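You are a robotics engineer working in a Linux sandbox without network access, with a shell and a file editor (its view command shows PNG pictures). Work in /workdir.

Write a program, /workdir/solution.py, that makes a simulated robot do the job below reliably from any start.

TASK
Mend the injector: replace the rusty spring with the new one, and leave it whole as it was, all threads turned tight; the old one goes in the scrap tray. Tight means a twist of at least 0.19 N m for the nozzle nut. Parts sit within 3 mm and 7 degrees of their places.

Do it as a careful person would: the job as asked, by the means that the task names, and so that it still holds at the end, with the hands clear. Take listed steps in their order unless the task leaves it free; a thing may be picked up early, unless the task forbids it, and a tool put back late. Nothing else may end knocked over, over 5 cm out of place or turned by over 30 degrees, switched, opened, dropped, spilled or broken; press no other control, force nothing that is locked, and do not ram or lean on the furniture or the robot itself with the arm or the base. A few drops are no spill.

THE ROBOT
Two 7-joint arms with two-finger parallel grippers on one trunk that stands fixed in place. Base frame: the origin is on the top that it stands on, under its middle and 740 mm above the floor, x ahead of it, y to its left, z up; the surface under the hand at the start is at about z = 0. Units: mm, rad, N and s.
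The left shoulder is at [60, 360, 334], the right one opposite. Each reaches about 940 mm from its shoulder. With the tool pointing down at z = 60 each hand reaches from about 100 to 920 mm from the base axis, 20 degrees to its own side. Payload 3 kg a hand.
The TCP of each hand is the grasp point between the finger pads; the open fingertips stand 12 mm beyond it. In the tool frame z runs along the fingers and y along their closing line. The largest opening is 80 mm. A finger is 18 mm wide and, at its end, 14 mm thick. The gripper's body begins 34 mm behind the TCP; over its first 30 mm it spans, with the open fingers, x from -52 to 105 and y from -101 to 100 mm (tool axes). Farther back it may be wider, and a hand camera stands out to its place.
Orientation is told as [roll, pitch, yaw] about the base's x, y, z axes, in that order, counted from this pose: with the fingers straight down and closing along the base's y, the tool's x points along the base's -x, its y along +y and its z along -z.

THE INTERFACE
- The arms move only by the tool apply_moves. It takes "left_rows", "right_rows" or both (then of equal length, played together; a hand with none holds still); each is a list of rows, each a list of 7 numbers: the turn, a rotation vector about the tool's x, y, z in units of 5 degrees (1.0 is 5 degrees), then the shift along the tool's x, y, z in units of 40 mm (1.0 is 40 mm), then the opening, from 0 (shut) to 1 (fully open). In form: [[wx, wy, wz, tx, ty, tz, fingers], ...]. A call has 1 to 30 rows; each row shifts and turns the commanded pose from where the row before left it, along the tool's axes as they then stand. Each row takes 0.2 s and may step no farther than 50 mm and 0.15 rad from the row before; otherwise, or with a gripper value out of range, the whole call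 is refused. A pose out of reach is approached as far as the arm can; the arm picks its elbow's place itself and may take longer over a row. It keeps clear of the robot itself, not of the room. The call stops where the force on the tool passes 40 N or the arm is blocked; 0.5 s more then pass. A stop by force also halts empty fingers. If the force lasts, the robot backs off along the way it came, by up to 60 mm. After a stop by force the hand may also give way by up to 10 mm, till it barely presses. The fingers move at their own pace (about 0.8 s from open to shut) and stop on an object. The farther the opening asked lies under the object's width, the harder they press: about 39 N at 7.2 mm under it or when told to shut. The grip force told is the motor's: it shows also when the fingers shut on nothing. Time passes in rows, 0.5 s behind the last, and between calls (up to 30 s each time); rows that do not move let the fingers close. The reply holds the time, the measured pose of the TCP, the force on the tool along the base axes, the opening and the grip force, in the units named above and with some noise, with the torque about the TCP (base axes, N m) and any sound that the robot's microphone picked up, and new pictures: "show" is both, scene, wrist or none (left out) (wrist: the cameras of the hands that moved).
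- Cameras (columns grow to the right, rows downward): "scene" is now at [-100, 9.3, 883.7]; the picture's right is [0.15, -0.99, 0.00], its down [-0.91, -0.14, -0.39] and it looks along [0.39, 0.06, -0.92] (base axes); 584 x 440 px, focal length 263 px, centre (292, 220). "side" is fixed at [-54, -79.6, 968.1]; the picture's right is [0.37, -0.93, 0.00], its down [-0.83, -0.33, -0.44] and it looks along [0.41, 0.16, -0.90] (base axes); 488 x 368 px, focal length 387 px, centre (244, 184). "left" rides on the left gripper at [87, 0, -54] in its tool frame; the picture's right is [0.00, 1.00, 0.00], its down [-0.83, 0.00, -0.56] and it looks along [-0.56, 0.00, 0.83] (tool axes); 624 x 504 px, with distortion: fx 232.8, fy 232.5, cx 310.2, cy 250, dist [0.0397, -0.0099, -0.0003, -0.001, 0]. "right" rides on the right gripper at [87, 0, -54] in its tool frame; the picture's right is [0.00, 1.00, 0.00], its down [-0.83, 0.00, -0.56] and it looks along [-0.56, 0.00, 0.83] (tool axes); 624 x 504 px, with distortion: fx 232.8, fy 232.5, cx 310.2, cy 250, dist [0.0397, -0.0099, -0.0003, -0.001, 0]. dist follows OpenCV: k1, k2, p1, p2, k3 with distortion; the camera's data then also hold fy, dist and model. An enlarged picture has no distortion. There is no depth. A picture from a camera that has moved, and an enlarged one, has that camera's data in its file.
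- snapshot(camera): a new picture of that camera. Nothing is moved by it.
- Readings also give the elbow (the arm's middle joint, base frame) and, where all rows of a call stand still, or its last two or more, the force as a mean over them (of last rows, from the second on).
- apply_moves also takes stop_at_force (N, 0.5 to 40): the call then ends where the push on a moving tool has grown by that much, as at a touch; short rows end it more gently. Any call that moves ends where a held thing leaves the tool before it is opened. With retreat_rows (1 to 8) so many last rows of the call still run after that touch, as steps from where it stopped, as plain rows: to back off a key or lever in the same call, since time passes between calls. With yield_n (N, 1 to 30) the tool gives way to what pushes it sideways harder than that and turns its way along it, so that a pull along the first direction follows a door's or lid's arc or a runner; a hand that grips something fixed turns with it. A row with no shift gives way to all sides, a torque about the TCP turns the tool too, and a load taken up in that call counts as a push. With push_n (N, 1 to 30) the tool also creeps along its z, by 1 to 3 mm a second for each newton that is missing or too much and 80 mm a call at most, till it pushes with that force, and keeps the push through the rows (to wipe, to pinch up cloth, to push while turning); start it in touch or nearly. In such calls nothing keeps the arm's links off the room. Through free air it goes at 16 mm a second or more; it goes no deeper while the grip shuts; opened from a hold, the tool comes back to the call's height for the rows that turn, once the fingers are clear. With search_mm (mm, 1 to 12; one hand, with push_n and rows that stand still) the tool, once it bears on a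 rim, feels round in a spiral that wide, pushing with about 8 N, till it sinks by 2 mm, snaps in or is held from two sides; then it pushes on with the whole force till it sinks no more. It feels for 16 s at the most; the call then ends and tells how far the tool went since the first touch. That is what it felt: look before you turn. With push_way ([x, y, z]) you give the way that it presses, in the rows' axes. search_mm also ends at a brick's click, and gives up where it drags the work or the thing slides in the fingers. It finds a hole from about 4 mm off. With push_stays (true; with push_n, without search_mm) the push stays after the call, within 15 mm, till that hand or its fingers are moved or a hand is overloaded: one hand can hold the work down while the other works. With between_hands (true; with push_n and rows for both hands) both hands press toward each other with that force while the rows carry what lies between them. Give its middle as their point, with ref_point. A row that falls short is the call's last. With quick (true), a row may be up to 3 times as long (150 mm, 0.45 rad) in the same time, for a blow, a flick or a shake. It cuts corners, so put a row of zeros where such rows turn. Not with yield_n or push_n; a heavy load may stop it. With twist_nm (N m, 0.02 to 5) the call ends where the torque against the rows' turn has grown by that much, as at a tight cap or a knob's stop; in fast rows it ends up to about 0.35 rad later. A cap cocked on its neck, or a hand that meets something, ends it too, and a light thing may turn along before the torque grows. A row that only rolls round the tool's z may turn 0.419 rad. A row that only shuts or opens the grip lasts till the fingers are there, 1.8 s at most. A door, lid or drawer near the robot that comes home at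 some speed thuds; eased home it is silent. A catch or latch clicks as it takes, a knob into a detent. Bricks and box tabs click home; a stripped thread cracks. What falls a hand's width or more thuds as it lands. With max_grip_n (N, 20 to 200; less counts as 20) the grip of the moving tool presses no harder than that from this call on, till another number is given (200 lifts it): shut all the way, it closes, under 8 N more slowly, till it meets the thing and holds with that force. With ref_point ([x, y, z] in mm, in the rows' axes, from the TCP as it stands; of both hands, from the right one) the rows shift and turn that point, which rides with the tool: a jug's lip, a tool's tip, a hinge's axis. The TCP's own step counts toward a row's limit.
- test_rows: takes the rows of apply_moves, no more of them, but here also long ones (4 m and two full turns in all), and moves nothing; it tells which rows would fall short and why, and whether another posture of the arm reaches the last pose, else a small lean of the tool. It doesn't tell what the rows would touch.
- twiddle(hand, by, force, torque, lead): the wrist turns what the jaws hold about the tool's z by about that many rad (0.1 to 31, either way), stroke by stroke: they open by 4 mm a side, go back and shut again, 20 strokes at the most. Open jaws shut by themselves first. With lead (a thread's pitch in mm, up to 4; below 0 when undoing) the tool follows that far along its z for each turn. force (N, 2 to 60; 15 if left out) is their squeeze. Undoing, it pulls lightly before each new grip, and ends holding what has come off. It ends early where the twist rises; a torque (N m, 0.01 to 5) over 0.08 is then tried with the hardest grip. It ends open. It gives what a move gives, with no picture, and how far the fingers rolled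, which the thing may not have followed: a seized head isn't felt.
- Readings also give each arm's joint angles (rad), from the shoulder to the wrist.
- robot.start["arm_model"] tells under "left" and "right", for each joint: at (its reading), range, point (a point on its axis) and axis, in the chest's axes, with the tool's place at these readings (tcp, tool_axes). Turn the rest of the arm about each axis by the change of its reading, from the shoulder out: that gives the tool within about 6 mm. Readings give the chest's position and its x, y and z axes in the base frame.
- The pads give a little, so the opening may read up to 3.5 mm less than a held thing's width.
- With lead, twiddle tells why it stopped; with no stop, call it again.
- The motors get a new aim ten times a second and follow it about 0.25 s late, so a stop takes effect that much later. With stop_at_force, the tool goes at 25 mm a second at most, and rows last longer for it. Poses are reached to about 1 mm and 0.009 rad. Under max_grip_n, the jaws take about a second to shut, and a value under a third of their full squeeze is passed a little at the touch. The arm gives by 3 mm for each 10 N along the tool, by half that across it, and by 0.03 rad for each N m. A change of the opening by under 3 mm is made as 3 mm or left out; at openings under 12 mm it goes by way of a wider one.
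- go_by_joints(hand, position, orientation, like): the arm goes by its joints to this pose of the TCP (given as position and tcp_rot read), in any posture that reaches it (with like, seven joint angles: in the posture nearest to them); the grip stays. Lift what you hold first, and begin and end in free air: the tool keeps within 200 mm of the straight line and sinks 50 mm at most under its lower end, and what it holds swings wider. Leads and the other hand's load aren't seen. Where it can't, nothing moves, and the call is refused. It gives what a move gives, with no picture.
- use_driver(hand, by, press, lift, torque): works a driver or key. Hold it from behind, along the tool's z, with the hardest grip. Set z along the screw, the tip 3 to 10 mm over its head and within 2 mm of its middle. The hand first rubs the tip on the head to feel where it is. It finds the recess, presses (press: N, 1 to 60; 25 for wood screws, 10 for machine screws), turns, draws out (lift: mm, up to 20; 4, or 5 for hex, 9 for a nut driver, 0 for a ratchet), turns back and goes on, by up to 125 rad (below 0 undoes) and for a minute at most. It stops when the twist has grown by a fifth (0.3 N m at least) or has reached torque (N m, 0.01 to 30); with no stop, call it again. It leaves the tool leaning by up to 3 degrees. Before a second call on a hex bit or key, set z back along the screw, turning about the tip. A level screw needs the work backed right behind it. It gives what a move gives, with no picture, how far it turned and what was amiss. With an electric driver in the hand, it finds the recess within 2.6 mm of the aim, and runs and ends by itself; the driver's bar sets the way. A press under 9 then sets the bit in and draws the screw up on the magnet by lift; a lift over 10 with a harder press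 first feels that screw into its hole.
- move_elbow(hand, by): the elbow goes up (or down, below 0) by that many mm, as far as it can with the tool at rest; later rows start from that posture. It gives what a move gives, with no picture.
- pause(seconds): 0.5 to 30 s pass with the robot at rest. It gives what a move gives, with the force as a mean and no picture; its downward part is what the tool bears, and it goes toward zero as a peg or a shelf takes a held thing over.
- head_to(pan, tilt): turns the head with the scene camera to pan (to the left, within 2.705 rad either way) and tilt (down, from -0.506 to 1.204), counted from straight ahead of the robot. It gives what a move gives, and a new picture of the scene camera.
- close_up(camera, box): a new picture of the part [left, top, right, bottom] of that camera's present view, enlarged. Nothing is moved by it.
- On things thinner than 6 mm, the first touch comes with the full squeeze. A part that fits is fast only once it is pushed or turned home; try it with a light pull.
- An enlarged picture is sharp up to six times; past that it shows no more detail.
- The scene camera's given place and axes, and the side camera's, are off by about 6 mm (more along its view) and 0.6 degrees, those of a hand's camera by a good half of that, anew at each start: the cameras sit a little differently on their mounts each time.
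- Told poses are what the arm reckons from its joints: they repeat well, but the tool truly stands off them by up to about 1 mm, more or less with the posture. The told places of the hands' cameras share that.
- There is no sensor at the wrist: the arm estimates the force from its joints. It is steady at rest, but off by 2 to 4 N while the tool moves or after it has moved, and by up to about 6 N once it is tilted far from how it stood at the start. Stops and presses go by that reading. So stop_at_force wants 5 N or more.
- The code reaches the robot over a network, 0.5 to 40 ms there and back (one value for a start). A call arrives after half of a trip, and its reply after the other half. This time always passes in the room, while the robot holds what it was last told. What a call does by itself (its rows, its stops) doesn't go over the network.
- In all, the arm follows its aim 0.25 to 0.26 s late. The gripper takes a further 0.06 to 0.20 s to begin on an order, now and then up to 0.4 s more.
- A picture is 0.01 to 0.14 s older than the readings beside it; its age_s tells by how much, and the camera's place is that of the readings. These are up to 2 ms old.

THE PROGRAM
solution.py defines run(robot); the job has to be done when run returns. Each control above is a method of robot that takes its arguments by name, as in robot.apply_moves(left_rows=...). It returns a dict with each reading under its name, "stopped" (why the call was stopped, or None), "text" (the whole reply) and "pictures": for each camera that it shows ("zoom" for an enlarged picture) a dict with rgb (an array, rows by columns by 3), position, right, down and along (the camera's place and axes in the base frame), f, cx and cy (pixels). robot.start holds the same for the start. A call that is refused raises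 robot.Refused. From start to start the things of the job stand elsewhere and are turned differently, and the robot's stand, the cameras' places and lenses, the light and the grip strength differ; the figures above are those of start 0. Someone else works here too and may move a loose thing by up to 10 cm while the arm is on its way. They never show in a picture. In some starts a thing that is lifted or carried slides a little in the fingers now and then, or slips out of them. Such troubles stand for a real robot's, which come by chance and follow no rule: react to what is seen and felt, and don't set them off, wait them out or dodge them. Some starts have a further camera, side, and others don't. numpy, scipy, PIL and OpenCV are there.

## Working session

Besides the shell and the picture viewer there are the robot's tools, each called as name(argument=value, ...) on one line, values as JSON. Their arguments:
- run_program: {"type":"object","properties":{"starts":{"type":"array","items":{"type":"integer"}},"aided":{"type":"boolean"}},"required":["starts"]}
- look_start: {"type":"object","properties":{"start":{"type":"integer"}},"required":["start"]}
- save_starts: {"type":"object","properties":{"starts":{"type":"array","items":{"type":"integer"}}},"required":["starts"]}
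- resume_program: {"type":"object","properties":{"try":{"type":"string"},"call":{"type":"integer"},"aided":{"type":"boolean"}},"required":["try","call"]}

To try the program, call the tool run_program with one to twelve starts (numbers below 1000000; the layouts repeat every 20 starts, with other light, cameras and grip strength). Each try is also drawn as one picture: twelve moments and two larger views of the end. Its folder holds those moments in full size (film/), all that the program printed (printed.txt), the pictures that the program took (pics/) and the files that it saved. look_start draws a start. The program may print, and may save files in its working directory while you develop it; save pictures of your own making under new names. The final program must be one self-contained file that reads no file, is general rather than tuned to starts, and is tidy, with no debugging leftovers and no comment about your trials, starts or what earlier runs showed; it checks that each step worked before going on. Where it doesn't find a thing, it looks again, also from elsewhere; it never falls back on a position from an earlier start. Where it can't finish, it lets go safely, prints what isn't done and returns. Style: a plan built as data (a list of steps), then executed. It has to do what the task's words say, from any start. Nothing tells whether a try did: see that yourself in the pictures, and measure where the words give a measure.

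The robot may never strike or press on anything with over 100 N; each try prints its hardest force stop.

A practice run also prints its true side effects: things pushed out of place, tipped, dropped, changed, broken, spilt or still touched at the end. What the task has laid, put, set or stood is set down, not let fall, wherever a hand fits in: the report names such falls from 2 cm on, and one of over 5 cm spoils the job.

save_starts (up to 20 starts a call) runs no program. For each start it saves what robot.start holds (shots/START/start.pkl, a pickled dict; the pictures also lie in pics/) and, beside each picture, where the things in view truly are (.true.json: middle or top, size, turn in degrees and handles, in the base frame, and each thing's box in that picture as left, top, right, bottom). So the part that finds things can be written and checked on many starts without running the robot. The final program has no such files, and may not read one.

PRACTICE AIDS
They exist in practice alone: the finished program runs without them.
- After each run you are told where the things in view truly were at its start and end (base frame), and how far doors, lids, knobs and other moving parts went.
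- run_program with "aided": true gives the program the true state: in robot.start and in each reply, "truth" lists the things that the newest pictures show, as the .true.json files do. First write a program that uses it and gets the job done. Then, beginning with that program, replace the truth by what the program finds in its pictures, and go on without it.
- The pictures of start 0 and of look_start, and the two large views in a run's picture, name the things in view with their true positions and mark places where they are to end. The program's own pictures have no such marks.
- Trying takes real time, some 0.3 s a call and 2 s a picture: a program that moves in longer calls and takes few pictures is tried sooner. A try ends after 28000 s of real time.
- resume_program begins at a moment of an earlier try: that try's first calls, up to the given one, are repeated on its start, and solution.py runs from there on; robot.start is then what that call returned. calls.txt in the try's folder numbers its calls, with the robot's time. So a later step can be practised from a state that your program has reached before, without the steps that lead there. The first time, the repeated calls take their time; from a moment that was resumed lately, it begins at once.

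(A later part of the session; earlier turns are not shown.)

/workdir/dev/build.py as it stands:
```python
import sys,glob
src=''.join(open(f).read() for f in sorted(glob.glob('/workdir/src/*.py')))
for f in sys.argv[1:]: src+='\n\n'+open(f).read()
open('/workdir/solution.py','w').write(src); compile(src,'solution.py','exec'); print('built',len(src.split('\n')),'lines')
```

```bash
cd /workdir && sed -n 1,380p src/50_job*
```

```text
# ---------------------------------------------------------------- the job

@dataclass
class Part:
    """A part of the injector; heights on it are counted from its foot."""

    shape: Shape
    under: str          # what it is fitted on
    home: float         # height of its foot when it is put in place
    tips: tuple         # how far down the fingertips go when it stands, best first
    side_grip: float    # where the TCP goes when it lies
    slant: float = 92   # how far the fingers may be off its axis when it is fitted

    @property
    def width(self):
        return 2 * self.shape.radius


PARTS = {
    "rusty spring": Part(SPRING, "body", 96, (6,), 15),
    "new spring": Part(SPRING, "body", 96, (6, 15, 23), 22),
    "spring seat": Part(SEAT, "new spring", 120, (15.5,), 12, slant=22),
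    "spring cage": Part(CAGE, "spring seat", 96, (15, 30), 30),
    "nozzle": Part(NOZZLE, "spring cage", 144, (16, 24), 17),
    "nozzle nut": Part(NUT, "nozzle", 91.3, (51, 66), 62),
}
BODY_FOOT, TIGHT_NUT_FOOT, NOZZLE_TIP, TRAY_FLOOR = 68, 85, 183, 4
THREAD_PITCH = 1.25
TIGHTENING_TORQUE = 0.4
SEEN, CLEARLY_SEEN = 0.45, 0.6
FIRM = 1e-3
LENGTHWISE = 0     # in place of the fingers' slack across a part


def stand_blocks(centre, yaw):
    """The stand and the injector's body, with its inlet on the side that the yaw points to."""
    sizes = [(10, (35, 57), 0), (6, (13, 79), 0), (59, (22.5, 44), 0), (69, (0, 6), 21), (69, (0, 26), 13), (77, (0, 31), 7.5)]
    inlet = Block(centre + 20 * about_z(yaw)[:, 0], 52, (17, 9), yaw=yaw)
    body = [Block(centre, top, radius=radius, work=True) for top, radius in ((84, 18), (96, 15), (104, 5))]
    return [Block(centre, top, half, radius, yaw) for top, half, radius in sizes] + [inlet] + body


def tray_blocks(tray):
    walls = [((x, y), (4, 53) if x else (68, 4)) for x, y in ((-64, 0), (64, 0), (0, -49), (0, 49))]
    return [tray] + [Block(tray.centre + about_z(tray.yaw)[:, :2] @ at, tray.top, half, yaw=tray.yaw) for at, half in walls]


def block_round(solid):
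    way = solid.top - solid.middle
    return Block(solid.middle, solid.hull()[:, 2].max(), (np.hypot(*way[:2]), 0), solid.shape.radius, bearing_of(way), work=True)


def tip_depth(tilts):
    """How far the lowest corner of a fingertip is below the TCP."""
    return 12 * np.cos(np.radians(tilts)) + 9 * np.abs(np.sin(np.radians(tilts)))


class Job:
    def __init__(self, robot):
        self.robot = robot
        self.arm = None
        self.fixed, self.leaflet, self.tray = [], None, None
        self.solids = {}        # where each part last rested
        self.guesses = {}       # where a part that left the fingers may have come to rest
        self.overviews = []     # poses of the hand, with what its camera saw there at the outset
        self.spots = None       # bare places on the bench
        self.spot_room = None   # and the room around each
        self.held = None        # the name of the part in the fingers
        self.hold = None        # that part in the tool's frame
        self.bound_for = None   # and at the place that it is being carried to
        self.laid_in_tray = self.tight = False

    @property
    def centre(self):
        return at_height(self.solids["body"].foot, 0)

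    # ------------------------------------------------------------ getting about

    def blocks(self, without=None):
        blocks = self.fixed + ([self.leaflet] if self.leaflet else []) + (tray_blocks(self.tray) if self.tray else [])
        if self.solids and PARTS.keys() - self.solids.keys():
            blocks.append(Block(self.centre, NOZZLE_TIP, radius=NUT.radius, work=True))
        return blocks + [block_round(solid) for name, solid in self.solids.items() if name not in (self.held, without, "body")]

    def pile_top(self, point, without=None):
        tops = [solid.hull()[:, 2].max() for name, solid in self.solids.items()
                if name not in (self.held, without) and apart(solid.middle, point) < 9]
        return max(tops + [point[2]])

    def load(self):
        return self.hold.carried(self.arm.position, self.arm.axes)

    def tool_points(self):
        return np.vstack([finger_skin(self.arm.gap), self.hold.hull()]) if self.held else finger_skin(self.arm.opening)

    def go(self, *corners, **options):
        """Move the hand; tells whether it got there, and notices a part that leaves the fingers."""
        arrived = self.arm.move(*corners, **options)
        if self.held and ("left the tool" in self.arm.reply["text"] or self.arm.gap < 2):
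            self.arm.set_fingers(0)
            if self.arm.gap < 2:
                name, self.held = self.held, None
                self.guesses[name] = sorted([self.solids.pop(name), self.bound_for],
                                            key=lambda solid: apart(solid.middle, self.arm.position))
                raise Lost(f"the {name} is not in the fingers")
            self.sight_held()
        return arrived

    def guarded(self, goal, step=2.5, force=9):
        return self.go(goal, step=step, stop_at_force=force)

    def travel(self, goals, penalties=0.0, hover=0.0, margin=2.5, without=None):
        """Go to hover above the best of the goals, and tell which one that is."""
        if not self.held and not self.arm.untwist():
            self.arm.raise_elbow()
        penalties = penalties + np.zeros(len(goals))
        for attempt in range(4):
            costs, ways = self.arm.rate(goals, penalties, self.tool_points(), self.blocks(without), hover, margin)
            index = costs.argmin()
            if costs[index] == np.inf:
                if attempt or not (self.arm.untwist(1.35 if self.held else 0.5) or self.arm.raise_elbow()):
                    break
            elif self.go(*ways[index, 1:3], goals[index] + hover * RISE, step=20 if self.held else 40):
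                return index
            else:
                penalties += 60 * (np.linalg.norm(goals - goals[index], axis=1) < 20)
        raise NoWay("there is no free way for the arm")

    def yaws(self, point, step=15):
        return self.arm.middle_yaw(point) + spread(150, step)

    def hover_over(self, point, turn_by, leeway):
        """Bring the TCP to about a point, with the wrist turned by about so much from its middle."""
        shifts = spread(leeway, max(leeway, 1))
        changes = grid(shifts, shifts, [0, leeway], spread(45, 15), [0])
        self.travel(np.array([*point, self.arm.middle_yaw(point) + turn_by, 0]) + changes,
                    np.linalg.norm(changes * [1, 1, 1, 2, 0], axis=1) / 12)

    def overview(self, point, turn_by):
        self.hover_over(at_height(point, SAFE_HEIGHT), turn_by, 60)
        return self.arm.pose.copy(), self.arm.look()

    # ------------------------------------------------------------ survey

    def find_injector(self):
        """Choose the arm, and return its first sighting of the nut and the injector's rough place."""
        arms = [Arm(self.robot, hand) for hand in ("left", "right")]
        views = [View(self.robot.start["pictures"]["scene"])]
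        places = area((450, 0), 560, 12)
        for attempt in range(4):
            rough = at_height(search(views, STAND_FROM_AFAR, places, (12, 12, 0))[0], 0)
            self.arm, idle = sorted(arms, key=lambda arm: abs(apart(rough, arm.chain.shoulder) - 550))
            idle.stow(rough)
            self.fixed = TRUNK + self.arm.bulk(False) + idle.bulk(True)
            self.arm.move(self.arm.raised(max(self.arm.pose[2], SAFE_HEIGHT)))
            self.overviews = [self.overview(rough, -120)]
            place, score = search([self.overviews[0][1]], STAND_PATTERN, area(rough, 60, 8, range(0, 180, 15)), (8, 8, 15))
            sightings = self.sight_nut(place) if score > 0.4 else []
            if sightings:
                return sightings, place
            places = places[apart(places, rough) > 40]
            self.arm.stow(rough)
            views = [View(self.robot.head_to(pan=pan, tilt=1.0)["pictures"]["scene"]) for pan in (-0.4, 0.4)]
        raise Trouble("the injector is not to be seen")

    def sight_nut(self, place):
        guess = Solid(NUT, at_height(place, TIGHT_NUT_FOOT))
        view = self.arm.look_at(guess.hull(16))
        nut = fit([view], guess, [18, 18, 15, 0, 0, 0], [20, 20, 20, 0.01, 0.01, FIRM])
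        return [(view, view.axes @ (nut.top - view.origin))] if nut.score > 0.55 else []

    def calibrate(self, sightings):
        """Measure the hand camera's mount; returns the injector's place on the bench."""
        if len(sightings) < 2:
            raise Trouble("the nozzle nut is not clearly seen")
        self.arm.mount, place = calibrate(*zip(*sightings), TIGHT_NUT_FOOT + NUT.height)
        for _, view in self.overviews:
            view.remount(self.arm.mount)
        return at_height(place, 0)

    def find(self, name, views, pattern, places, steps, least):
        """Search the views for a pattern; where that fails and the hand is empty, look from round about."""
        place, score = search(views, pattern, places, steps)
        for way in RIM[::8]:
            if score < least and not self.held:
                with suppress(NoWay):
                    views = [self.overview(places.mean(0) + 130 * way, turn_by)[1] for turn_by in (-70, 70)]
                    place, score = search(views, pattern, places, steps)
        if score < least:
            raise (Lost if self.held else Trouble)(f"the {name} is not to be seen")
        return place

    def find_leaflet(self, views, centre):
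        places = area(centre, 400, 14, range(0, 360, 6))
        facing = np.abs(wrapped(places[:, 2] + 90 - bearing_of(places - centre))) < 66
        edge = self.find("leaflet", views, LEAFLET_PATTERN, places[facing], (14, 14, 6), 0.35)
        self.leaflet = Block(at_height(edge, 0) + 97 * about_z(edge[2])[:, 1], 270, (215, 101), yaw=edge[2], lean=0.58)

    def find_tray(self, views, centre, reach):
        place = self.find("scrap tray", views, TRAY_PATTERN, area(centre, reach, 10, range(0, 180, 12)), (10, 10, 12), 0.38)
        self.tray = Block(at_height(place, 0), 29, (68, 53), yaw=place[2], work=True)

    def survey(self):
        sightings, place = self.find_injector()
        for turn_by in (0, 120):
            self.overviews.append(self.overview(place, turn_by))
            sightings += self.sight_nut(place)
        views = [view for _, view in self.overviews]
        centre = self.calibrate(sightings)
        self.find_leaflet(views, centre)
        for turn_by in (120, 0, -120):
            self.hover_over(at_height(centre, NOZZLE_TIP + 22), turn_by, 0)
            sightings += self.sight_nut(centre)
        centre = self.calibrate(sightings)

        yaw = search(views, STAND_PATTERN, area(centre, 0, 1, range(0, 180, 6)), (0, 0, 6))[0][2]
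        to_leaflet = bearing_of(self.leaflet.centre - centre)
        self.fixed += stand_blocks(centre, min(yaw - 90, yaw + 90, key=lambda side: abs(wrapped(side - to_leaflet))))
        self.solids = {name: Solid(part.shape, at_height(centre, part.home)) for name, part in PARTS.items()}
        self.solids["nozzle nut"] = Solid(NUT, at_height(centre, TIGHT_NUT_FOOT))
        self.solids["body"] = Solid(BODY, at_height(centre, BODY_FOOT))
        self.find_tray(views, centre, 400)
        place = self.find("new spring", views, SPRING_PATTERN, area(centre, 350, 6), (6, 6, 0), 0.45)
        self.solids["new spring"] = Solid(SPRING, at_height(place, 0))
        self.spots, self.spot_room = bare_spots(views, centre, 280, 36)

    # ------------------------------------------------------------ looking at parts

    def screens(self, name, near):
        """What may hide a part that is near a point."""
        things = [solid for other, solid in self.solids.items() if other not in (name, self.held) and apart(solid.foot, near) < 130]
        things += [block for block in self.blocks() if not block.work and block.distance(near) < 80 and block.top > near[2]]
        return things + ([self.load()] if self.held else [])

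    def sight(self, name, view=None, span=6.0):
        """Measure a part near its known place, also if it sits high or askew; tells whether it is there, None if hidden."""
        guess = self.solids[name]
        view = view or self.arm.look_at(guess.hull(span + 2))
        screens = self.screens(name, guess.foot)
        if len(guess.outline(view, screens)[0]) < 75:
            return None
        found = fit([view], guess, [span, span, 0, 0, 0, 0.1 * (guess.lean > 20)], [span, span, 0.05, 0.01, 0.01, 0.1], others=screens)
        if found.score < CLEARLY_SEEN and guess.base > 40 and not self.held:
            rise = max(self.pile_top(guess.foot, name) - guess.foot[2], 8) / 2
            high = Solid(guess.shape, guess.foot + rise * UP)
            askew = fit([self.arm.look_at(np.vstack([high.hull(8) + side * rise * UP for side in (-1, 1)]))], high,
                        [4, 4, rise + 3, 0.2, 0.2, 0], [4, 4, rise + 3, 0.15, 0.15, FIRM], high.middle, others=screens)
            if askew.score > max(found.score + 0.15, CLEARLY_SEEN - 0.05) and askew.foot[2] > min(guess.foot[2], PARTS[name].home) - 2:
                found = askew
        if found.score > (CLEARLY_SEEN if self.held and apart(found.top, guess.top) > 1.5 else SEEN):
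            self.solids[name] = found
        return bool(found.score > SEEN)

    def sight_held(self, also=np.zeros((0, 3))):
        """Measure how the held part sits in the fingers: as it did, slid down, or anyhow. Returns the picture."""
        view = self.arm.look_at(np.vstack([self.load().hull(6), self.load().hull(6) - 10 * UP, also]))
        guess, axes = self.hold.carried(view.tcp, view.tool_axes), about_z(self.arm.pose[3])
        lower = Solid(guess.shape, guess.foot - 9 * UP, guess.axis)
        found = fit([view], guess, [3, 1, 0, 0, 0, 0], [2, 1, 0.25, 0.005, 0.02, 0.005], view.tcp, axes)
        for lead, span, doubt in ((0.1, [0, 0, 13, 0, 0, 0], [0.5, 0.5, 12, 0.005, 0.02, 0.005]),
                                  (0.15, [8, 0, 13, 0, 0.4, 0], [6, 1, 12, 0.01, 0.3, 0.01])):
            if found.score + lead < 0.85:
                slid = fit([view], lower, span, doubt, view.tcp, axes)
                found = slid if slid.score > found.score + lead else found
        if found.score > SEEN - 0.1:
            self.hold = found.held_in(view.tcp, view.tool_axes)
        return view

    def take_stock(self):
        """After a surprise: check each part at its place, and search for the missing wherever the bench has changed."""
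        if self.held:
            self.set_down()
        near, views = self.arm.position, []
        self.go(self.arm.raised(max(self.arm.pose[2] + 30, 130)), step=20)
        self.arm.set_fingers(70)
        self.go(self.arm.raised(max(self.arm.pose[2], 300)))
        for pose, _ in self.overviews:
            self.travel(pose[None], margin=-1.5)
            views.append(self.arm.look())
        self.find_leaflet(views, self.centre)
        self.find_tray(views, self.tray.centre, 150)
        missing = []
        for name in reversed(PARTS):
            guesses = [self.solids[name]] if name in self.solids else self.guesses.pop(name, [])
            if not (name == "rusty spring" and self.is_scrapped(name) or any(self.confirm(name, guess) for guess in guesses)):
                missing.append(name)
        for name in missing:
            if not (name == "spring seat" and self.seat_on_nut() and self.confirm(name, self.seat_on_nut())):
                known = [solid.hull(3) for solid in self.solids.values()] + [self.leaflet.hull()]
                known += [Solid(NUT, self.centre + height * UP).hull(3) for height in (TIGHT_NUT_FOOT, NOZZLE_TIP - NUT.height)]
                self.seek(name, changed_places([view for _, view in self.overviews], views, near, known, PARTS[name].shape.height, 10))

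    def seat_on_nut(self):
        """The spring seat as it would rest with its stub in the hole of the nut, if that stands on the bench."""
        nut = self.solids["nozzle nut"]
        return Solid(SEAT, nut.top - 6 * UP) if nut.lean < 5 and nut.base < 10 else None

    def confirm(self, name, guess):
        """Whether a part is at a place, seen from up to three sides; one that is covered counts as there."""
        self.solids[name], verdicts = guess, []
        height = max(self.pile_top(guess.foot, name) + guess.shape.height + 30, 130)
        for turn_by in (0, -110, 110):
            with suppress(NoWay):
                self.hover_over(at_height(guess.foot, height), turn_by, 30)
                verdicts.append(self.sight(name))
                if verdicts[-1] or (verdicts == [None] and self.on_injector(name)):
                    return True
        if False in verdicts:
            del self.solids[name]
        return False not in verdicts

    def seek(self, name, places):
        best = Solid(PARTS[name].shape, places[0])
        for place in places:
            best = best_first([best, self.inspect(name, at_height(place, TRAY_FLOOR * self.tray.covers(place)))])[0]
            if best.score > CLEARLY_SEEN - 0.05:
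                break
        if best.score < SEEN - 0.05:
            raise Trouble(f"the {name} is not to be seen")
        self.solids[name] = best

    def inspect(self, name, place):
        """The part as it would best fit what is seen at a place from three sides, with its score."""
        shape, views = PARTS[name].shape, []
        for turn_by in (-110, 0, 110):
            with suppress(NoWay):
                self.hover_over(at_height(place, 130 if apart(place, self.centre) < 380 else 190), turn_by, 60)
                views.append(self.arm.look_at(np.vstack([place + RIM * (0.7 * shape.height + 18) + z * UP for z in (0, 35)])))
        if not views:
            return Solid(shape, place)
        found = recognise(views, shape, place, self.screens(name, place))
        blue = max(sample(view.colour("blue", 3.0), view.project(found.hull(-3)))[:, 0].mean() for view in views) > 0.3
        taken = [np.linalg.norm(found.middle - other.middle) < 10 for other in self.solids.values()]
        if blue != (name == "new spring") or any(taken) or any(block.holds(found.middle) for block in self.fixed):
            found.score = 0
        return found

    # ------------------------------------------------------------ taking

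    def grips(self, name, solid, slack):
        """The opening and poses for gripping a part, and penalties by how awkward it will then be to stand it up."""
        part, lean, opening = PARTS[name], solid.lean, PARTS[name].width + slack
        if lean < 20:
            leeway = (spread(min(32, part.slant - 2), 8), spread(4, 4)) if solid.base < 40 else ([0], [0])
            tips, yaws, tilts, aside = grid(part.tips, self.yaws(solid.foot, 6), *leeway).T
            way = aside * np.array([np.cos(np.radians(yaws)), np.sin(np.radians(yaws))])
            poses = np.column_stack([solid.middle[:2] + way.T, solid.foot[2] + tips + tip_depth(tilts), yaws, tilts])
            penalties = 0.7 * np.abs(tilts) + 1.2 * (tips - part.tips[0]) + 4 * np.abs(aside)
        elif lean > 160:
            poses = grid(*solid.at(8)[:, None], self.yaws(solid.foot), [-45, -40, -35])
            penalties = np.zeros(len(poses))
        elif slack == LENGTHWISE:
            opening = solid.shape.height + 14
            poses = grid(*solid.middle[:, None], bearing_of(solid.axis) + grid([-90, 90], spread(12, 12)).sum(1), spread(40, 10))
            poses = np.vstack([poses + [*(aside * about_z(bearing_of(solid.axis))[:2, 1]), 0, 0, 0] for aside in spread(4, 4)])
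            penalties = 0.3 * np.abs(poses[:, 4]) + 2 * apart(poses, solid.middle)
        else:
            point = solid.at(part.tips[0] + 12 if lean < 60 else part.side_grip)
            back, askew, tilts = grid([0, 180], spread(1.3 * slack - 5, 8), np.arange(-30, 51, 5)).T
            poses = np.column_stack([np.tile(point, (len(back), 1)), bearing_of(solid.axis) + back + askew, tilts])
            slant = np.abs(tilts + np.where(back, lean, -lean))
            left = slant - np.where(back, 50, 30)
            penalties = 0.5 * slant + 1.0 * np.maximum(left, 0) + 60 * (slant > part.slant) + 1.2 * np.abs(askew)
        poses[:, 2] = np.maximum(poses[:, 2], solid.base + 2 + tip_depth(poses[:, 4]))
        return opening, self.arm.within_wrist(poses), penalties

    def take(self, name):
        solid = self.solids[name]
        slacks, blocked = [17, 10], []
        if 20 <= solid.lean <= 160:
            slacks += [30, LENGTHWISE] if solid.shape.height < 60 else [30]
        for margin, slack in itertools.product((2.5, -1.5), slacks):
            with suppress(NoWay):
                for attempt in range(3):
                    self.arm.opening, goals, penalties = self.grips(name, self.solids[name], slack)
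                    for goal in blocked:
                        penalties += 60 * (np.linalg.norm(goals - goal, axis=1) < 12)
                    goal = goals[self.travel(goals, penalties, 45, margin)]
```

```bash
cd /workdir && sed -n 381,750p src/50_job*
```

```text
                    before = self.solids[name]
                    if self.sight(name) is False and not self.confirm(name, before):
                        raise Lost(f"the {name} is not where it was")
                    shift = self.solids[name].middle - before.middle
                    if np.linalg.norm(shift) < 3 and np.abs(goal + 45 * RISE - self.arm.pose).max() < 1:
                        goal[:2] += shift[:2]
                        self.go(goal + 45 * RISE)
                        if self.guarded(goal, step=5) and self.pull(name):
                            return
                        self.let_go()
                        blocked.append(goal)
            if len(blocked) > 3:
                break
        if self.solids[name].base > 40:
            raise Trouble(f"the {name} could not be taken")
        self.rake(name)

    def pull(self, name):
        """Grip a part and draw it straight up, clear of what it stood on; tells whether it came."""
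        solid = self.bound_for = self.solids[name]
        self.hold = solid.held_in(self.arm.position, self.arm.axes).squared()
        self.arm.set_fingers(0)
        self.held = name
        clear = self.arm.raised(self.arm.pose[2] + self.pile_top(at_height(solid.middle, solid.base)) - solid.base + 18)
        came = any(self.guarded(clear, step=5, force=20) for attempt in range(2))
        if came:
            self.sight_held()
        return came

    def strokes(self, solid, blocks):
        """Starts and shifts of the shut fingertips that would push a part into the open, and a penalty for each."""
        lengths, radius = np.arange(0, 131, 10), solid.shape.radius
        for bearing in bearing_of(solid.axis) + np.arange(0, 360, 45):
            way, across = about_z(bearing)[:, :2].T
            hulls = solid.hull() + lengths[:, None, None] * way
            room = np.min([block.distance(hulls) for block in blocks] + [880 - apart(hulls, self.arm.chain.shoulder)], (0, 2))
            room = np.where(np.minimum.accumulate(room) < min(room[0], 10) - 3, -np.inf, np.minimum(room, 90))
            extent = ((solid.middle - solid.hull()) @ way).max()
            rolls = solid.lean > 60 and extent < radius + 1
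            for yaw, tilt, behind, aside in grid(self.yaws(solid.foot), np.arange(-30, 46, 15),
                                                 [1.2, 0.85, 0.55][:3 if rolls else 1], spread(6, 6)):
                tips = FINGERTIPS @ hand_axes(np.array([0, 0, 0, yaw, tilt])).T
                lift = 0.6 * radius if behind > 1 else radius * (1 + np.sqrt(1 - behind ** 2)) - 2
                tcp = solid.middle - (behind * extent + (tips @ way).max()) * way + aside * across
                tcp[2] = solid.base + lift + tip_depth(tilt)
                yield [*tcp, yaw, tilt, *(lengths[room.argmax()] * way), 0, 0,
                       40 * (1.2 - behind) + 2 * abs(aside) + 10 * ((bearing - bearing_of(solid.axis)) % 90 > 1) - 1.5 * room.max()]

    def rake(self, name):
        """Push a part that cannot be gripped out into the open."""
        self.arm.opening, solid = 0, self.solids[name]
        blocks = self.blocks(without=name)
        starts, shifts, penalties = np.split(np.array(list(self.strokes(solid, blocks))), [5, 10], axis=1)
        room = np.min([room_for_hand((starts + part * shifts)[:, None], finger_skin(0), blocks, upright=True)
                       for part in (0.1, 0.3, 0.6, 1)], 0)
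        penalties = np.where((room > 0) & shifts.any(1), penalties[:, 0] + crowding(room), np.inf)
        index = self.travel(starts, penalties, 45, -1.5, without=name)
        self.guarded(starts[index], step=5, force=6)
        self.guarded(self.arm.pose + shifts[index], step=5, force=15)
        raise Lost(f"the {name} has been pushed out")

    # ------------------------------------------------------------ putting

    def let_go(self):
        if self.held:
            self.arm.set_fingers(min(max(self.arm.gap, PARTS[self.held].width - 8) + 12, 80))
            self.held = None
        self.go(self.arm.raised(self.arm.pose[2] + 45), step=20)

    def upright_tilt(self):
        """The tilt of the hand at which the held part stands upright."""
        return np.degrees(np.arctan2(self.hold.axis[0], -self.hold.axis[2]))

    def standing(self, foot, yaws, tilt):
        """Poses of the hand, at that tilt if it will do, that stand the held part upright on a point."""
        poses = grid(*foot[:, None], yaws, [tilt if abs(tilt - self.upright_tilt()) < 1.5 else self.upright_tilt()])
        return np.column_stack([poses[:, :3] - hand_axes(poses) @ self.hold.foot, poses[:, 3:]])

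    def fit_on(self, under, height):
        """Stand the held part on another one, with its foot at a height."""
        name, foot = self.held, at_height(self.solids[under].top, height)
        if abs(self.upright_tilt()) > PARTS[name].slant or abs(self.hold.axis[1]) > 0.5:
            raise NoWay(f"the {name} lies across the fingers")
        self.bound_for, hover = Solid(self.hold.shape, foot), self.pile_top(foot) - height + 18
        self.travel(self.standing(foot, self.yaws(foot), round(self.arm.pose[4])), hover=hover)
        offsets = [np.zeros(3)] * 2 + list(0.8 * RIM[::6])
        for attempt in range(12):
            seen = self.sight(under, self.sight_held(self.solids[under].hull(3)[-24:]), 3.0)
            if seen is False and not self.on_injector(under):
                raise Lost(f"the {under} is not where it was")
            foot = at_height(self.solids[under].top, height)
            goal = self.standing(foot + offsets[0], self.arm.pose[3:4], self.arm.pose[4])[0]
            if np.abs(goal + hover * RISE - self.arm.pose).max() < 3 and self.go(goal + (hover - 13) * RISE, step=10):
                inwards = (self.centre - foot)[:2] / 2 if hover > 40 and self.on_injector(under) else (0, 0)
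                self.guarded(goal + [*inwards, -0.4, 0, 0])
                if self.arm.position[2] < goal[2] + 2.5:
                    return self.release(Solid(self.hold.shape, foot))
                offsets = offsets[1:] + offsets[:1]
            self.go(goal + hover * RISE, step=10)
        raise Trouble(f"the {name} does not go into its place")

    def release(self, solid, span=4.0):
        """Let the held part go where it now is, and see that it stays there."""
        name = self.held
        self.solids[name] = solid
        self.let_go()
        if self.sight(name, span=span) is False and not self.confirm(name, solid):
            raise Lost(f"the {name} is not where it was put")

    def free_spots(self, count):
        """Bare spots for the held part near the injector, well within reach and apart from other things, and their costs."""
        cost = 0.06 * apart(self.spots, self.centre) + 0.15 * np.maximum(90 - self.spot_room, 0)
        cost += 0.12 * np.maximum(np.abs(apart(self.spots, self.arm.chain.shoulder) - 610) - 120, 0)
        for block in self.blocks():
            gap = block.distance(self.spots)
            cost += np.where(gap < 40, np.inf, (0.2 * block.work) * np.maximum(70 + 0.5 * self.hold.shape.height - gap, 0) / 2)
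        chosen = []
        for index in np.argsort(cost):
            if len(chosen) < count and cost[index] < np.inf and all(apart(self.spots[chosen], self.spots[index]) > 45):
                chosen.append(index)
        if not chosen:
            raise Trouble("there is no free spot on the bench")
        return list(zip(self.spots[chosen], cost[chosen]))

    def put_at(self, spot, yaw, tilt):
        """The pose of the hand at which the held part touches the bench over a spot, and the part as it then settles."""
        solid = self.hold.carried(spot, hand_axes(np.array([*spot, yaw, tilt])))
        shift = at_height(spot - solid.middle, -solid.base)
        return np.array([*(spot + shift), yaw, tilt]), Solid(solid.shape, solid.foot + shift, solid.axis).settled(0)

    def restings(self):
        """Tilts of the hand at which the held part can be let go on the bench, those that leave it most upright first."""
        poses = np.array([self.put_at(np.zeros(3), 0, tilt)[0] for tilt in round(self.arm.pose[4]) + spread(160, 1)])
        room = room_for_hand(poses[:, None], finger_skin(0), [], upright=True)
        fine = (room > 5) & (poses[:, 2] > tip_depth(poses[:, 4]) - 4) & (np.abs(poses[:, 4]) < 66)
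        tilts, leans = poses[:, 4], np.degrees(np.arccos(np.clip((hand_axes(poses) @ self.hold.axis)[:, 2], -1, 1)))
        for rest, leeway in self.hold.shape.rests.items():
            for extreme in (0.2, 3):
                costs = np.abs(leans - rest) + 0.1 * np.abs(tilts - self.arm.pose[4]) + extreme * np.maximum(np.abs(tilts) - 20, 0)
                costs = np.where(fine & (np.abs(leans - rest) <= leeway), costs + 0.3 * crowding(room), np.inf)
                if costs.min() < np.inf:
                    yield tilts[costs.argmin()]

    def find_rest(self):
        """Carry the held part to above the best place for it on the bench; returns the pose that sets it down."""
        spots = self.free_spots(10)
        for tilt in dict.fromkeys(self.restings()):
            goals, solids, costs = zip(*[(*self.put_at(spot, yaw, tilt), cost) for spot, cost in spots for yaw in self.yaws(spot)])
            with suppress(NoWay):
                index = self.travel(np.array(goals), np.array(costs) + self.regrip_costs(goals, solids), 40)
                self.bound_for = solids[index]
                return goals[index]
        raise Trouble(f"the {self.held} cannot be set down")

    def set_down(self):
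        """Stand the held part on the bench, or else lay it there so that the next grip on it can be a better one."""
        name = self.held
        for attempt in range(4):
            goal = self.find_rest()
            self.sight_held()
            goal[2] = self.arm.position[2] - self.load().base
            self.go(goal + 35 * RISE)
            self.guarded(goal + 5 * RISE, step=5)
            self.guarded(goal - 0.4 * RISE)
            if self.arm.position[2] < goal[2] + 6:
                return self.release(self.load().settled(0), 8)
            elsewhere = apart(self.spots, self.bound_for.middle) > 60
            self.spots, self.spot_room = self.spots[elsewhere], self.spot_room[elsewhere]
            self.go(self.arm.pose + 40 * RISE, step=20)
        raise Trouble(f"the {name} cannot be set down")

    def regrip_costs(self, goals, solids):
        """How hard it will be to take the held part better when it has been laid down in each of these ways."""
        if solids[0].lean < 20:
            return 0.0
        regrips = []
        for goal, solid in zip(goals, solids):
            opening, poses, penalties = self.grips(self.held, solid, 17)
            regrips.append(poses[(penalties + np.abs(poses[:, 3] - goal[3]) + 2 * np.abs(poses[:, 4] - 5) ** 2 / 100).argmin()])
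        ways = routes(self.arm.pose, np.array(regrips), 45, 200)
        costs = self.arm.strain(ways, finger_skin(opening), self.blocks(), 2.5)
        return np.minimum(costs - min(costs.min(), 1000), 120) + 60 * (apart(np.array(goals), self.solids[self.held].middle) < 45)

    def carry(self, name, under, height):
        self.take(name)
        try:
            self.fit_on(under, height)
        except NoWay:
            self.set_down()

    # ------------------------------------------------------------ turning the nut

    def turn_nut(self, by, **options):
        """Twiddle the nut, starting with room in the wrist for a stroke that way; returns why that ended."""
        nut, part = self.solids["nozzle nut"], PARTS["nozzle nut"]
        lowest = nut.foot[2] if by < 0 else TIGHT_NUT_FOOT
        grip = max(part.tips[0] + 12, NOZZLE_TIP - 29 - lowest)
        pose = np.array([*nut.at(grip), self.arm.middle_yaw(nut.foot) + 75 * np.sign(by), 0])
        self.arm.set_fingers(part.width + 20)
        if np.linalg.norm(self.arm.pose[:3] - pose[:3]) > 12:
            self.travel(pose[None], hover=50)
            if not self.guarded(pose, step=5):
                raise Lost("the fingers do not go round the nozzle nut")
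        self.go(pose)
        self.arm.raise_elbow()
        self.arm.twiddle(by=by, force=30, lead=np.sign(by) * THREAD_PITCH, **options)
        guess = Solid(NUT, at_height(nut.foot, self.arm.position[2] - grip))
        found = fit([self.arm.look_at(guess.hull(8))], guess, [2, 2, 8, 0, 0, 0], [1, 1, 8, 0.02, 0.02, FIRM])
        self.solids["nozzle nut"] = found if found.score > SEEN else guess
        return self.arm.reply["stopped"] or ""

    def unscrew(self, name):
        for attempt in range(8):
            off = "come off" in self.turn_nut(-31)
            if (off or self.solids[name].foot[2] > PARTS[name].home - 1) and self.pull(name):
                return
            self.held = None
        raise Trouble(f"the {name} does not come off")

    # ------------------------------------------------------------ steps of the plan

    def remove(self, name):
        if name == "nozzle nut" and self.is_fitted(name):
            self.unscrew(name)
        else:
            self.take(name)
        self.set_down()

    def rest_on_nut(self, name):
        if self.seat_on_nut():
            self.carry(name, "nozzle nut", self.seat_on_nut().foot[2])
        else:
            self.remove("nozzle nut")

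    def scrap(self, name):
        """Lay a part in the tray; one that has fallen into it is laid there anew if the fingers can get at it."""
        try:
            self.take(name)
            self.laid_in_tray = False
        except NoWay:
            self.laid_in_tray = self.in_tray(name)
            if self.laid_in_tray:
                return
            raise
        for attempt in range(4):
            foot = at_height(self.tray.centre, TRAY_FLOOR)
            goals = grid(*foot[:, None], self.yaws(foot), spread(30, 10))
            axes = hand_axes(goals)
            goals[:, :2] -= (axes @ self.hold.middle)[:, :2]
            goals[:, 2] -= (axes @ self.tool_points().T)[:, 2].min(1)
            goal = goals[self.travel(goals, 0.8 * np.abs(goals[:, 4]), hover=110)]
            self.find_tray([self.arm.look()], foot, 150)
            if apart(self.tray.centre, foot) < 12:
                self.go(goal + 35 * RISE, step=20)
                self.guarded(goal)
                self.laid_in_tray = True
                return self.release(self.load().settled(TRAY_FLOOR), 12)
        raise Trouble("the scrap tray does not stay in its place")

    def install(self, name):
        self.carry(name, PARTS[name].under, PARTS[name].home)

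    def tighten(self, name):
        firm = 0
        for attempt in range(12):
            firm = firm + 1 if "torque asked for" in self.turn_nut(2 if firm else 31, torque=TIGHTENING_TORQUE) else 0
            self.tight = firm == 2 and self.solids[name].foot[2] < TIGHT_NUT_FOOT + 1.5
            if self.tight:
                return
            if firm == 2:
                self.turn_nut(-7)
                firm = 0
        raise Trouble(f"the {name} does not come tight")

    def withdraw(self):
        """Set down what is still held, and take the hand clear."""
        if self.held:
            with suppress(Trouble):
                self.set_down()
        if self.held:
            self.guarded(self.arm.raised(12), step=5)
        self.let_go()
        self.go(self.arm.raised(max(self.arm.pose[2], SAFE_HEIGHT)))

    # ------------------------------------------------------------ checks of the plan

    def is_surveyed(self):
        return self.spots is not None

    def on_injector(self, name):
        return apart(self.solids[name].middle, self.centre) < 22 and self.solids[name].base > 60

    def is_fitted(self, name):
        solid = self.solids[name]
        return self.on_injector(name) and solid.lean < 5 and solid.foot[2] < PARTS[name].home + 2.5

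    def is_out_of_the_way(self, name):
        """Whether a part is off the injector, or else all that belongs under it is in place."""
        under = PARTS[name].under
        return not self.on_injector(name) or under == "body" or (self.is_fitted(under) and self.is_out_of_the_way(under))

    def in_tray(self, name):
        return name in self.solids and self.solids[name].base < 15 and self.tray.distance(self.solids[name].middle * [1, 1, 0]) < -8

    def is_scrapped(self, name):
        return self.laid_in_tray and self.in_tray(name)

    def is_tight(self, name):
        return self.tight

    def is_clear(self):
        return self.arm.pose[2] >= SAFE_HEIGHT


@dataclass
class Step:
    title: str
    action: Callable
    check: Callable
    arguments: tuple = ()


PLAN = [
    Step("find the injector, the new spring and the tray", Job.survey, Job.is_surveyed),
    Step("unscrew the nozzle nut and set it aside", Job.remove, Job.is_out_of_the_way, ("nozzle nut",)),
    Step("set the nozzle aside", Job.remove, Job.is_out_of_the_way, ("nozzle",)),
    Step("set the spring cage aside", Job.remove, Job.is_out_of_the_way, ("spring cage",)),
    Step("rest the spring seat on the nut", Job.rest_on_nut, Job.is_out_of_the_way, ("spring seat",)),
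    Step("put the rusty spring in the scrap tray", Job.scrap, Job.is_scrapped, ("rusty spring",)),
    Step("fit the new spring", Job.install, Job.is_fitted, ("new spring",)),
    Step("fit the spring seat", Job.install, Job.is_fitted, ("spring seat",)),
    Step("fit the spring cage", Job.install, Job.is_fitted, ("spring cage",)),
    Step("fit the nozzle", Job.install, Job.is_fitted, ("nozzle",)),
    Step("set the nozzle nut on its thread", Job.install, Job.is_fitted, ("nozzle nut",)),
    Step("screw the nozzle nut tight", Job.tighten, Job.is_tight, ("nozzle nut",)),
    Step("take the hand clear", Job.withdraw, Job.is_clear),
]
MOST_TRIES = 12


def execute(job, step):
    try:
        step.action(job, *step.arguments)
    except Lost as surprise:
        print(f"Taking stock: {surprise}.")
        for attempt in range(3):
            with suppress(Lost):
                return job.take_stock()
        raise


def run(robot):
    """Always work on the first step whose check fails, so that a step which has come undone is done again."""
    job, tries = Job(robot), Counter()
    while step := next((step for step in PLAN if not step.check(job, *step.arguments)), None):
        try:
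            tries[step.title] += 1
            if tries[step.title] > MOST_TRIES:
                raise Trouble("a step keeps failing")
            print(f"Step: {step.title}.")
            execute(job, step)
        except (Trouble, robot.Refused) as trouble:
            print(f"Stopped: {trouble}. Not done: {'; '.join(later.title for later in PLAN[PLAN.index(step):])}.")
            with suppress(Trouble, robot.Refused):
                job.withdraw()
            return
    print("The injector is mended.")
```

```bash
cd /workdir && cp -r src dev/src_030 && python3 dev/build.py && grep -nE "truth|open\(|pickle|import " solution.py | head -20; wc -l solution.py; python3 -m pyflakes solution.py 2>&1 | head; ps aux | grep -c "[p]ython"; free -m
```

```text
built 1688 lines
5:import itertools
6:from collections import Counter
7:from contextlib import suppress
8:from dataclasses import dataclass, field
9:from typing import Callable
11:import cv2
12:import numpy as np
13:from scipy.optimize import least_squares
14:from scipy.spatial.transform import Rotation
1687 solution.py
python3.13: No module named pyflakes
1
               total        used        free      shared  buff/cache   available
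Mem:            3984         355        3559          13         300        3629
Swap:              0           0           0
```

run_program(starts=[100,101,102,103,104,105])

```text
start 100: the program ran to its end; ended at 636 s after 215 calls; force stops 0; side effects: none; picture: runs/031_start100/film.png
truly, at the start (base frame, mm): new spring middle [203.0, 97.0, 15.0], turned -98.0 degrees; nozzle nut middle [255.0, 80.0, 126.0], turned -90.0 degrees; scrap tray top [311.0, -98.0, 4.0], turned 152.0 degrees; leaflet middle [555.0, 79.0, 133.0], turned -86.0 degrees; carton middle [521.0, 456.0, 28.0], turned -88.0 degrees; cleaner spray can middle [623.0, 555.0, 100.0], turned -94.0 degrees
truly, at the end (base frame, mm): new spring middle [255.0, 80.0, 111.0], turned -110.0 degrees; nozzle middle [255.0, 80.0, 164.0], turned 167.0 degrees; nozzle nut middle [255.0, 80.0, 126.0], turned 111.0 degrees; rusty spring middle [309.0, -102.0, 19.0], turned -127.0 degrees; scrap tray top [311.0, -98.0, 4.0], turned 152.0 degrees; scrap tray middle [311.0, -98.0, 14.0], turned 152.0 degrees; leaflet middle [555.0, 79.0, 133.0], turned -86.0 degrees
Step: find the injector, the new spring and the tray.
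Step: unscrew the nozzle nut and set it aside.
Step: set the nozzle aside.
Step: set the spring cage aside.
Step: rest the spring seat on the nut.
Step: put the rusty spring in the scrap tray.
Step: fit the new spring.
Step: fit the spring seat.
Taking stock: the spring seat is not in the fingers.
Step: fit the spring seat.
Step: fit the spring cage.
Step: fit the nozzle.
Step: set the nozzle nut on its thread.
Step: screw the nozzle nut tight.
Step: take the hand clear.
The injector is mended.

start 101: the program ran to its end; ended at 602 s after 191 calls; force stops 0; side effects: none; picture: runs/031_start101/film.png
truly, at the start (base frame, mm): new spring middle [219.0, 96.0, 15.0], turned -113.0 degrees; nozzle nut middle [305.0, 30.0, 126.0], turned -90.0 degrees; scrap tray top [214.0, -103.0, 4.0], turned -9.0 degrees; carton middle [571.0, 406.0, 28.0], turned -88.0 degrees; leaflet middle [562.0, 99.0, 133.0], turned -97.0 degrees; cleaner spray can middle [673.0, 505.0, 100.0], turned -94.0 degrees; lapping tin middle [678.0, 417.0, 23.0], turned -91.0 degrees; carton middle [575.0, 510.0, 23.0], turned -95.0 degrees; carton middle [582.0, 608.0, 23.0], turned -93.0 degrees
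truly, at the end (base frame, mm): new spring middle [305.0, 30.0, 111.0], turned -104.0 degrees; nozzle middle [305.0, 30.0, 164.0], turned -102.0 degrees; nozzle nut middle [305.0, 30.0, 126.0], turned -3.0 degrees; rusty spring middle [213.0, -106.0, 19.0], turned -104.0 degrees; scrap tray top [214.0, -103.0, 4.0], turned -9.0 degrees; leaflet middle [562.0, 99.0, 133.0], turned -97.0 degrees; scrap tray middle [214.0, -103.0, 14.0], turned -9.0 degrees
Step: find the injector, the new spring and the tray.
Step: unscrew the nozzle nut and set it aside.
Step: set the nozzle aside.
Step: set the spring cage aside.
Step: rest the spring seat on the nut.
Step: put the rusty spring in the scrap tray.
Step: fit the new spring.
Step: fit the spring seat.
Step: fit the spring cage.
Step: fit the nozzle.
Step: set the nozzle nut on its thread.
Step: screw the nozzle nut tight.
Step: take the hand clear.
The injector is mended.

start 102: the program ran to its end; ended at 586 s after 189 calls; force stops 0; side effects: none; picture: runs/031_start102/film.png
truly, at the start (base frame, mm): new spring middle [766.0, -77.0, 15.0], turned 95.0 degrees; nozzle middle [595.0, -130.0, 164.0], turned 90.0 degrees; nozzle nut middle [595.0, -130.0, 126.0], turned 90.0 degrees; scrap tray top [521.0, 12.0, 4.0], turned 55.0 degrees; scrap tray middle [521.0, 12.0, 14.0], turned 55.0 degrees; leaflet middle [309.0, -225.0, 133.0], turned 93.0 degrees; carton middle [318.0, 231.0, 23.0], turned 87.0 degrees
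truly, at the end (base frame, mm): new spring middle [595.0, -131.0, 111.0], turned 92.0 degrees; nozzle middle [595.0, -131.0, 164.0], turned 62.0 degrees; nozzle nut middle [595.0, -130.0, 126.0], turned 8.0 degrees; rusty spring middle [519.0, 10.0, 19.0], turned 144.0 degrees; scrap tray top [521.0, 12.0, 4.0], turned 55.0 degrees; scrap tray middle [521.0, 12.0, 14.0], turned 55.0 degrees; leaflet middle [309.0, -225.0, 133.0], turned 93.0 degrees
Step: find the injector, the new spring and the tray.
Step: unscrew the nozzle nut and set it aside.
Step: set the nozzle aside.
Step: set the spring cage aside.
Step: rest the spring seat on the nut.
Step: put the rusty spring in the scrap tray.
Step: fit the new spring.
Step: fit the spring seat.
Step: fit the spring cage.
Step: fit the nozzle.
Step: set the nozzle nut on its thread.
Step: screw the nozzle nut tight.
Step: take the hand clear.
The injector is mended.

start 103: the program ran to its end; ended at 586 s after 189 calls; force stops 0; side effects: none; picture: runs/031_start103/film.png
truly, at the start (base frame, mm): new spring middle [551.0, -229.0, 15.0], turned 8.0 degrees; nozzle middle [595.0, -130.0, 164.0], turned 90.0 degrees; nozzle nut middle [595.0, -130.0, 126.0], turned 90.0 degrees; scrap tray top [661.0, 150.0, 4.0], turned 121.0 degrees; scrap tray middle [661.0, 150.0, 14.0], turned 121.0 degrees; leaflet middle [334.0, -104.0, 133.0], turned 75.0 degrees; carton middle [329.0, -506.0, 28.0], turned 92.0 degrees
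truly, at the end (base frame, mm): new spring middle [595.0, -130.0, 111.0], turned 7.0 degrees; nozzle middle [595.0, -130.0, 164.0], turned 33.0 degrees; nozzle nut middle [595.0, -130.0, 126.0], turned 17.0 degrees; rusty spring middle [665.0, 151.0, 19.0], turned 54.0 degrees; scrap tray top [661.0, 150.0, 4.0], turned 121.0 degrees; leaflet middle [334.0, -104.0, 133.0], turned 75.0 degrees; scrap tray middle [661.0, 150.0, 14.0], turned 121.0 degrees
Step: find the injector, the new spring and the tray.
Step: unscrew the nozzle nut and set it aside.
Step: set the nozzle aside.
Step: set the spring cage aside.
Step: rest the spring seat on the nut.
Step: put the rusty spring in the scrap tray.
Step: fit the new spring.
Step: fit the spring seat.
Step: fit the spring cage.
Step: fit the nozzle.
Step: set the nozzle nut on its thread.
Step: screw the nozzle nut tight.
Step: take the hand clear.
The injector is mended.

start 104: the program ran to its end; ended at 670 s after 222 calls; force stops 0; side effects: none; picture: runs/031_start104/film.png
truly, at the start (base frame, mm): new spring middle [644.0, -13.0, 15.0], turned -103.0 degrees; nozzle middle [595.0, -130.0, 164.0], turned 90.0 degrees; nozzle nut middle [595.0, -130.0, 126.0], turned 90.0 degrees; scrap tray top [793.0, -12.0, 4.0], turned -36.0 degrees; leaflet middle [395.0, -164.0, 133.0], turned 75.0 degrees; carton middle [329.0, -506.0, 28.0], turned 92.0 degrees
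truly, at the end (base frame, mm): new spring middle [596.0, -130.0, 111.0], turned -105.0 degrees; nozzle middle [595.0, -130.0, 164.0], turned 8.0 degrees; nozzle nut middle [595.0, -130.0, 126.0], turned -156.0 degrees; rusty spring middle [801.0, -11.0, 19.0], turned 40.0 degrees; scrap tray top [793.0, -12.0, 4.0], turned -36.0 degrees; leaflet middle [395.0, -164.0, 133.0], turned 75.0 degrees; scrap tray middle [793.0, -12.0, 14.0], turned -36.0 degrees
Step: find the injector, the new spring and the tray.
Step: unscrew the nozzle nut and set it aside.
Step: set the nozzle aside.
Step: set the spring cage aside.
Step: rest the spring seat on the nut.
Step: put the rusty spring in the scrap tray.
Step: fit the new spring.
Step: fit the spring seat.
Step: fit the spring cage.
Step: fit the nozzle.
Taking stock: the nozzle is not where it was.
Step: fit the nozzle.
Step: set the nozzle nut on its thread.
Step: screw the nozzle nut tight.
Step: take the hand clear.
The injector is mended.

start 105: the program ran to its end; ended at 662 s after 221 calls; force stops 0; side effects: none; picture: runs/031_start105/film.png
truly, at the start (base frame, mm): new spring middle [346.0, 55.0, 15.0], turned -109.0 degrees; nozzle nut middle [305.0, 130.0, 126.0], turned -90.0 degrees; scrap tray top [303.0, -90.0, 4.0], turned 133.0 degrees; leaflet middle [601.0, 149.0, 133.0], turned -90.0 degrees; carton middle [582.0, -231.0, 23.0], turned -93.0 degrees; grease tin middle [690.0, -217.0, 30.0], turned -89.0 degrees; scrap tray middle [303.0, -90.0, 14.0], turned 133.0 degrees; carton middle [571.0, 506.0, 28.0], turned -88.0 degrees; cleaner spray can middle [673.0, 605.0, 100.0], turned -94.0 degrees
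truly, at the end (base frame, mm): new spring middle [306.0, 130.0, 111.0], turned -110.0 degrees; nozzle middle [305.0, 130.0, 164.0], turned -119.0 degrees; nozzle nut middle [305.0, 130.0, 126.0], turned -23.0 degrees; rusty spring middle [299.0, -93.0, 19.0], turned -158.0 degrees; scrap tray top [303.0, -90.0, 4.0], turned 133.0 degrees; leaflet middle [601.0, 149.0, 133.0], turned -90.0 degrees; scrap tray middle [303.0, -90.0, 14.0], turned 133.0 degrees
Step: find the injector, the new spring and the tray.
Step: unscrew the nozzle nut and set it aside.
Step: set the nozzle aside.
Step: set the spring cage aside.
Step: rest the spring seat on the nut.
Step: put the rusty spring in the scrap tray.
Step: fit the new spring.
Step: fit the spring seat.
Step: fit the spring cage.
Taking stock: the spring cage is not where it was.
Step: fit the spring cage.
Step: fit the nozzle.
Step: set the nozzle nut on its thread.
Step: screw the nozzle nut tight.
Step: take the hand clear.
The injector is mended.
```

View /workdir/runs/031_start100/film.png

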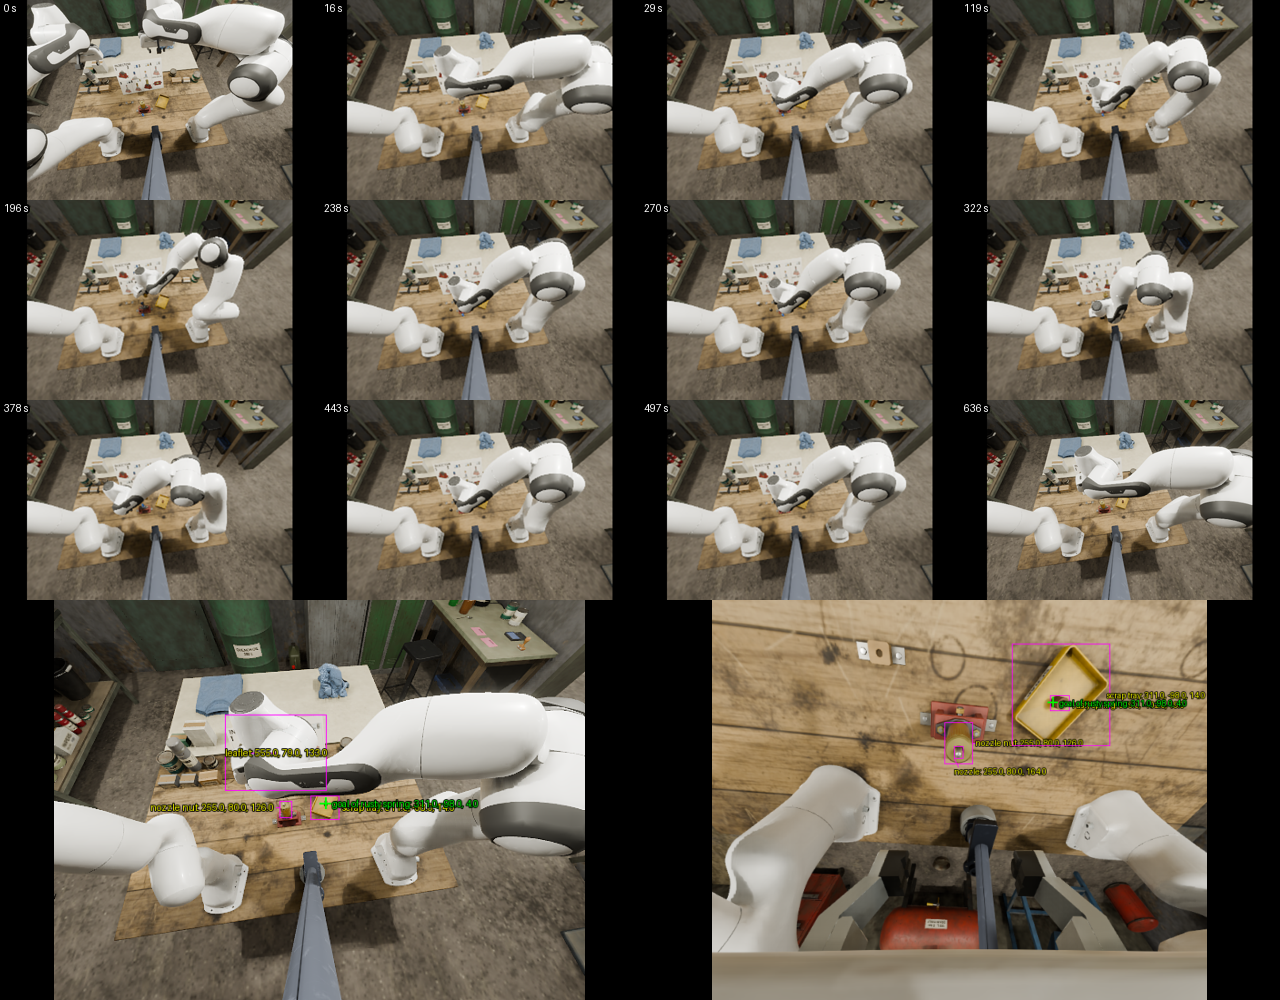

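```bash
cd /workdir && ls runs/031_start100 | head; tail -12 runs/031_start100/calls.txt | cut -c1-260
```

```text
calls.txt
film
film.png
pics
printed.txt
solution.py
204 578.3 s close_up
205 579.6 s apply_moves
206 586.1 s apply_moves
207 587.0 s apply_moves
208 615.5 s twiddle
209 615.5 s close_up
210 616.8 s apply_moves
211 620.3 s apply_moves
212 632.9 s twiddle
213 632.9 s close_up
214 634.5 s apply_moves
215 636.3 s apply_moves
```

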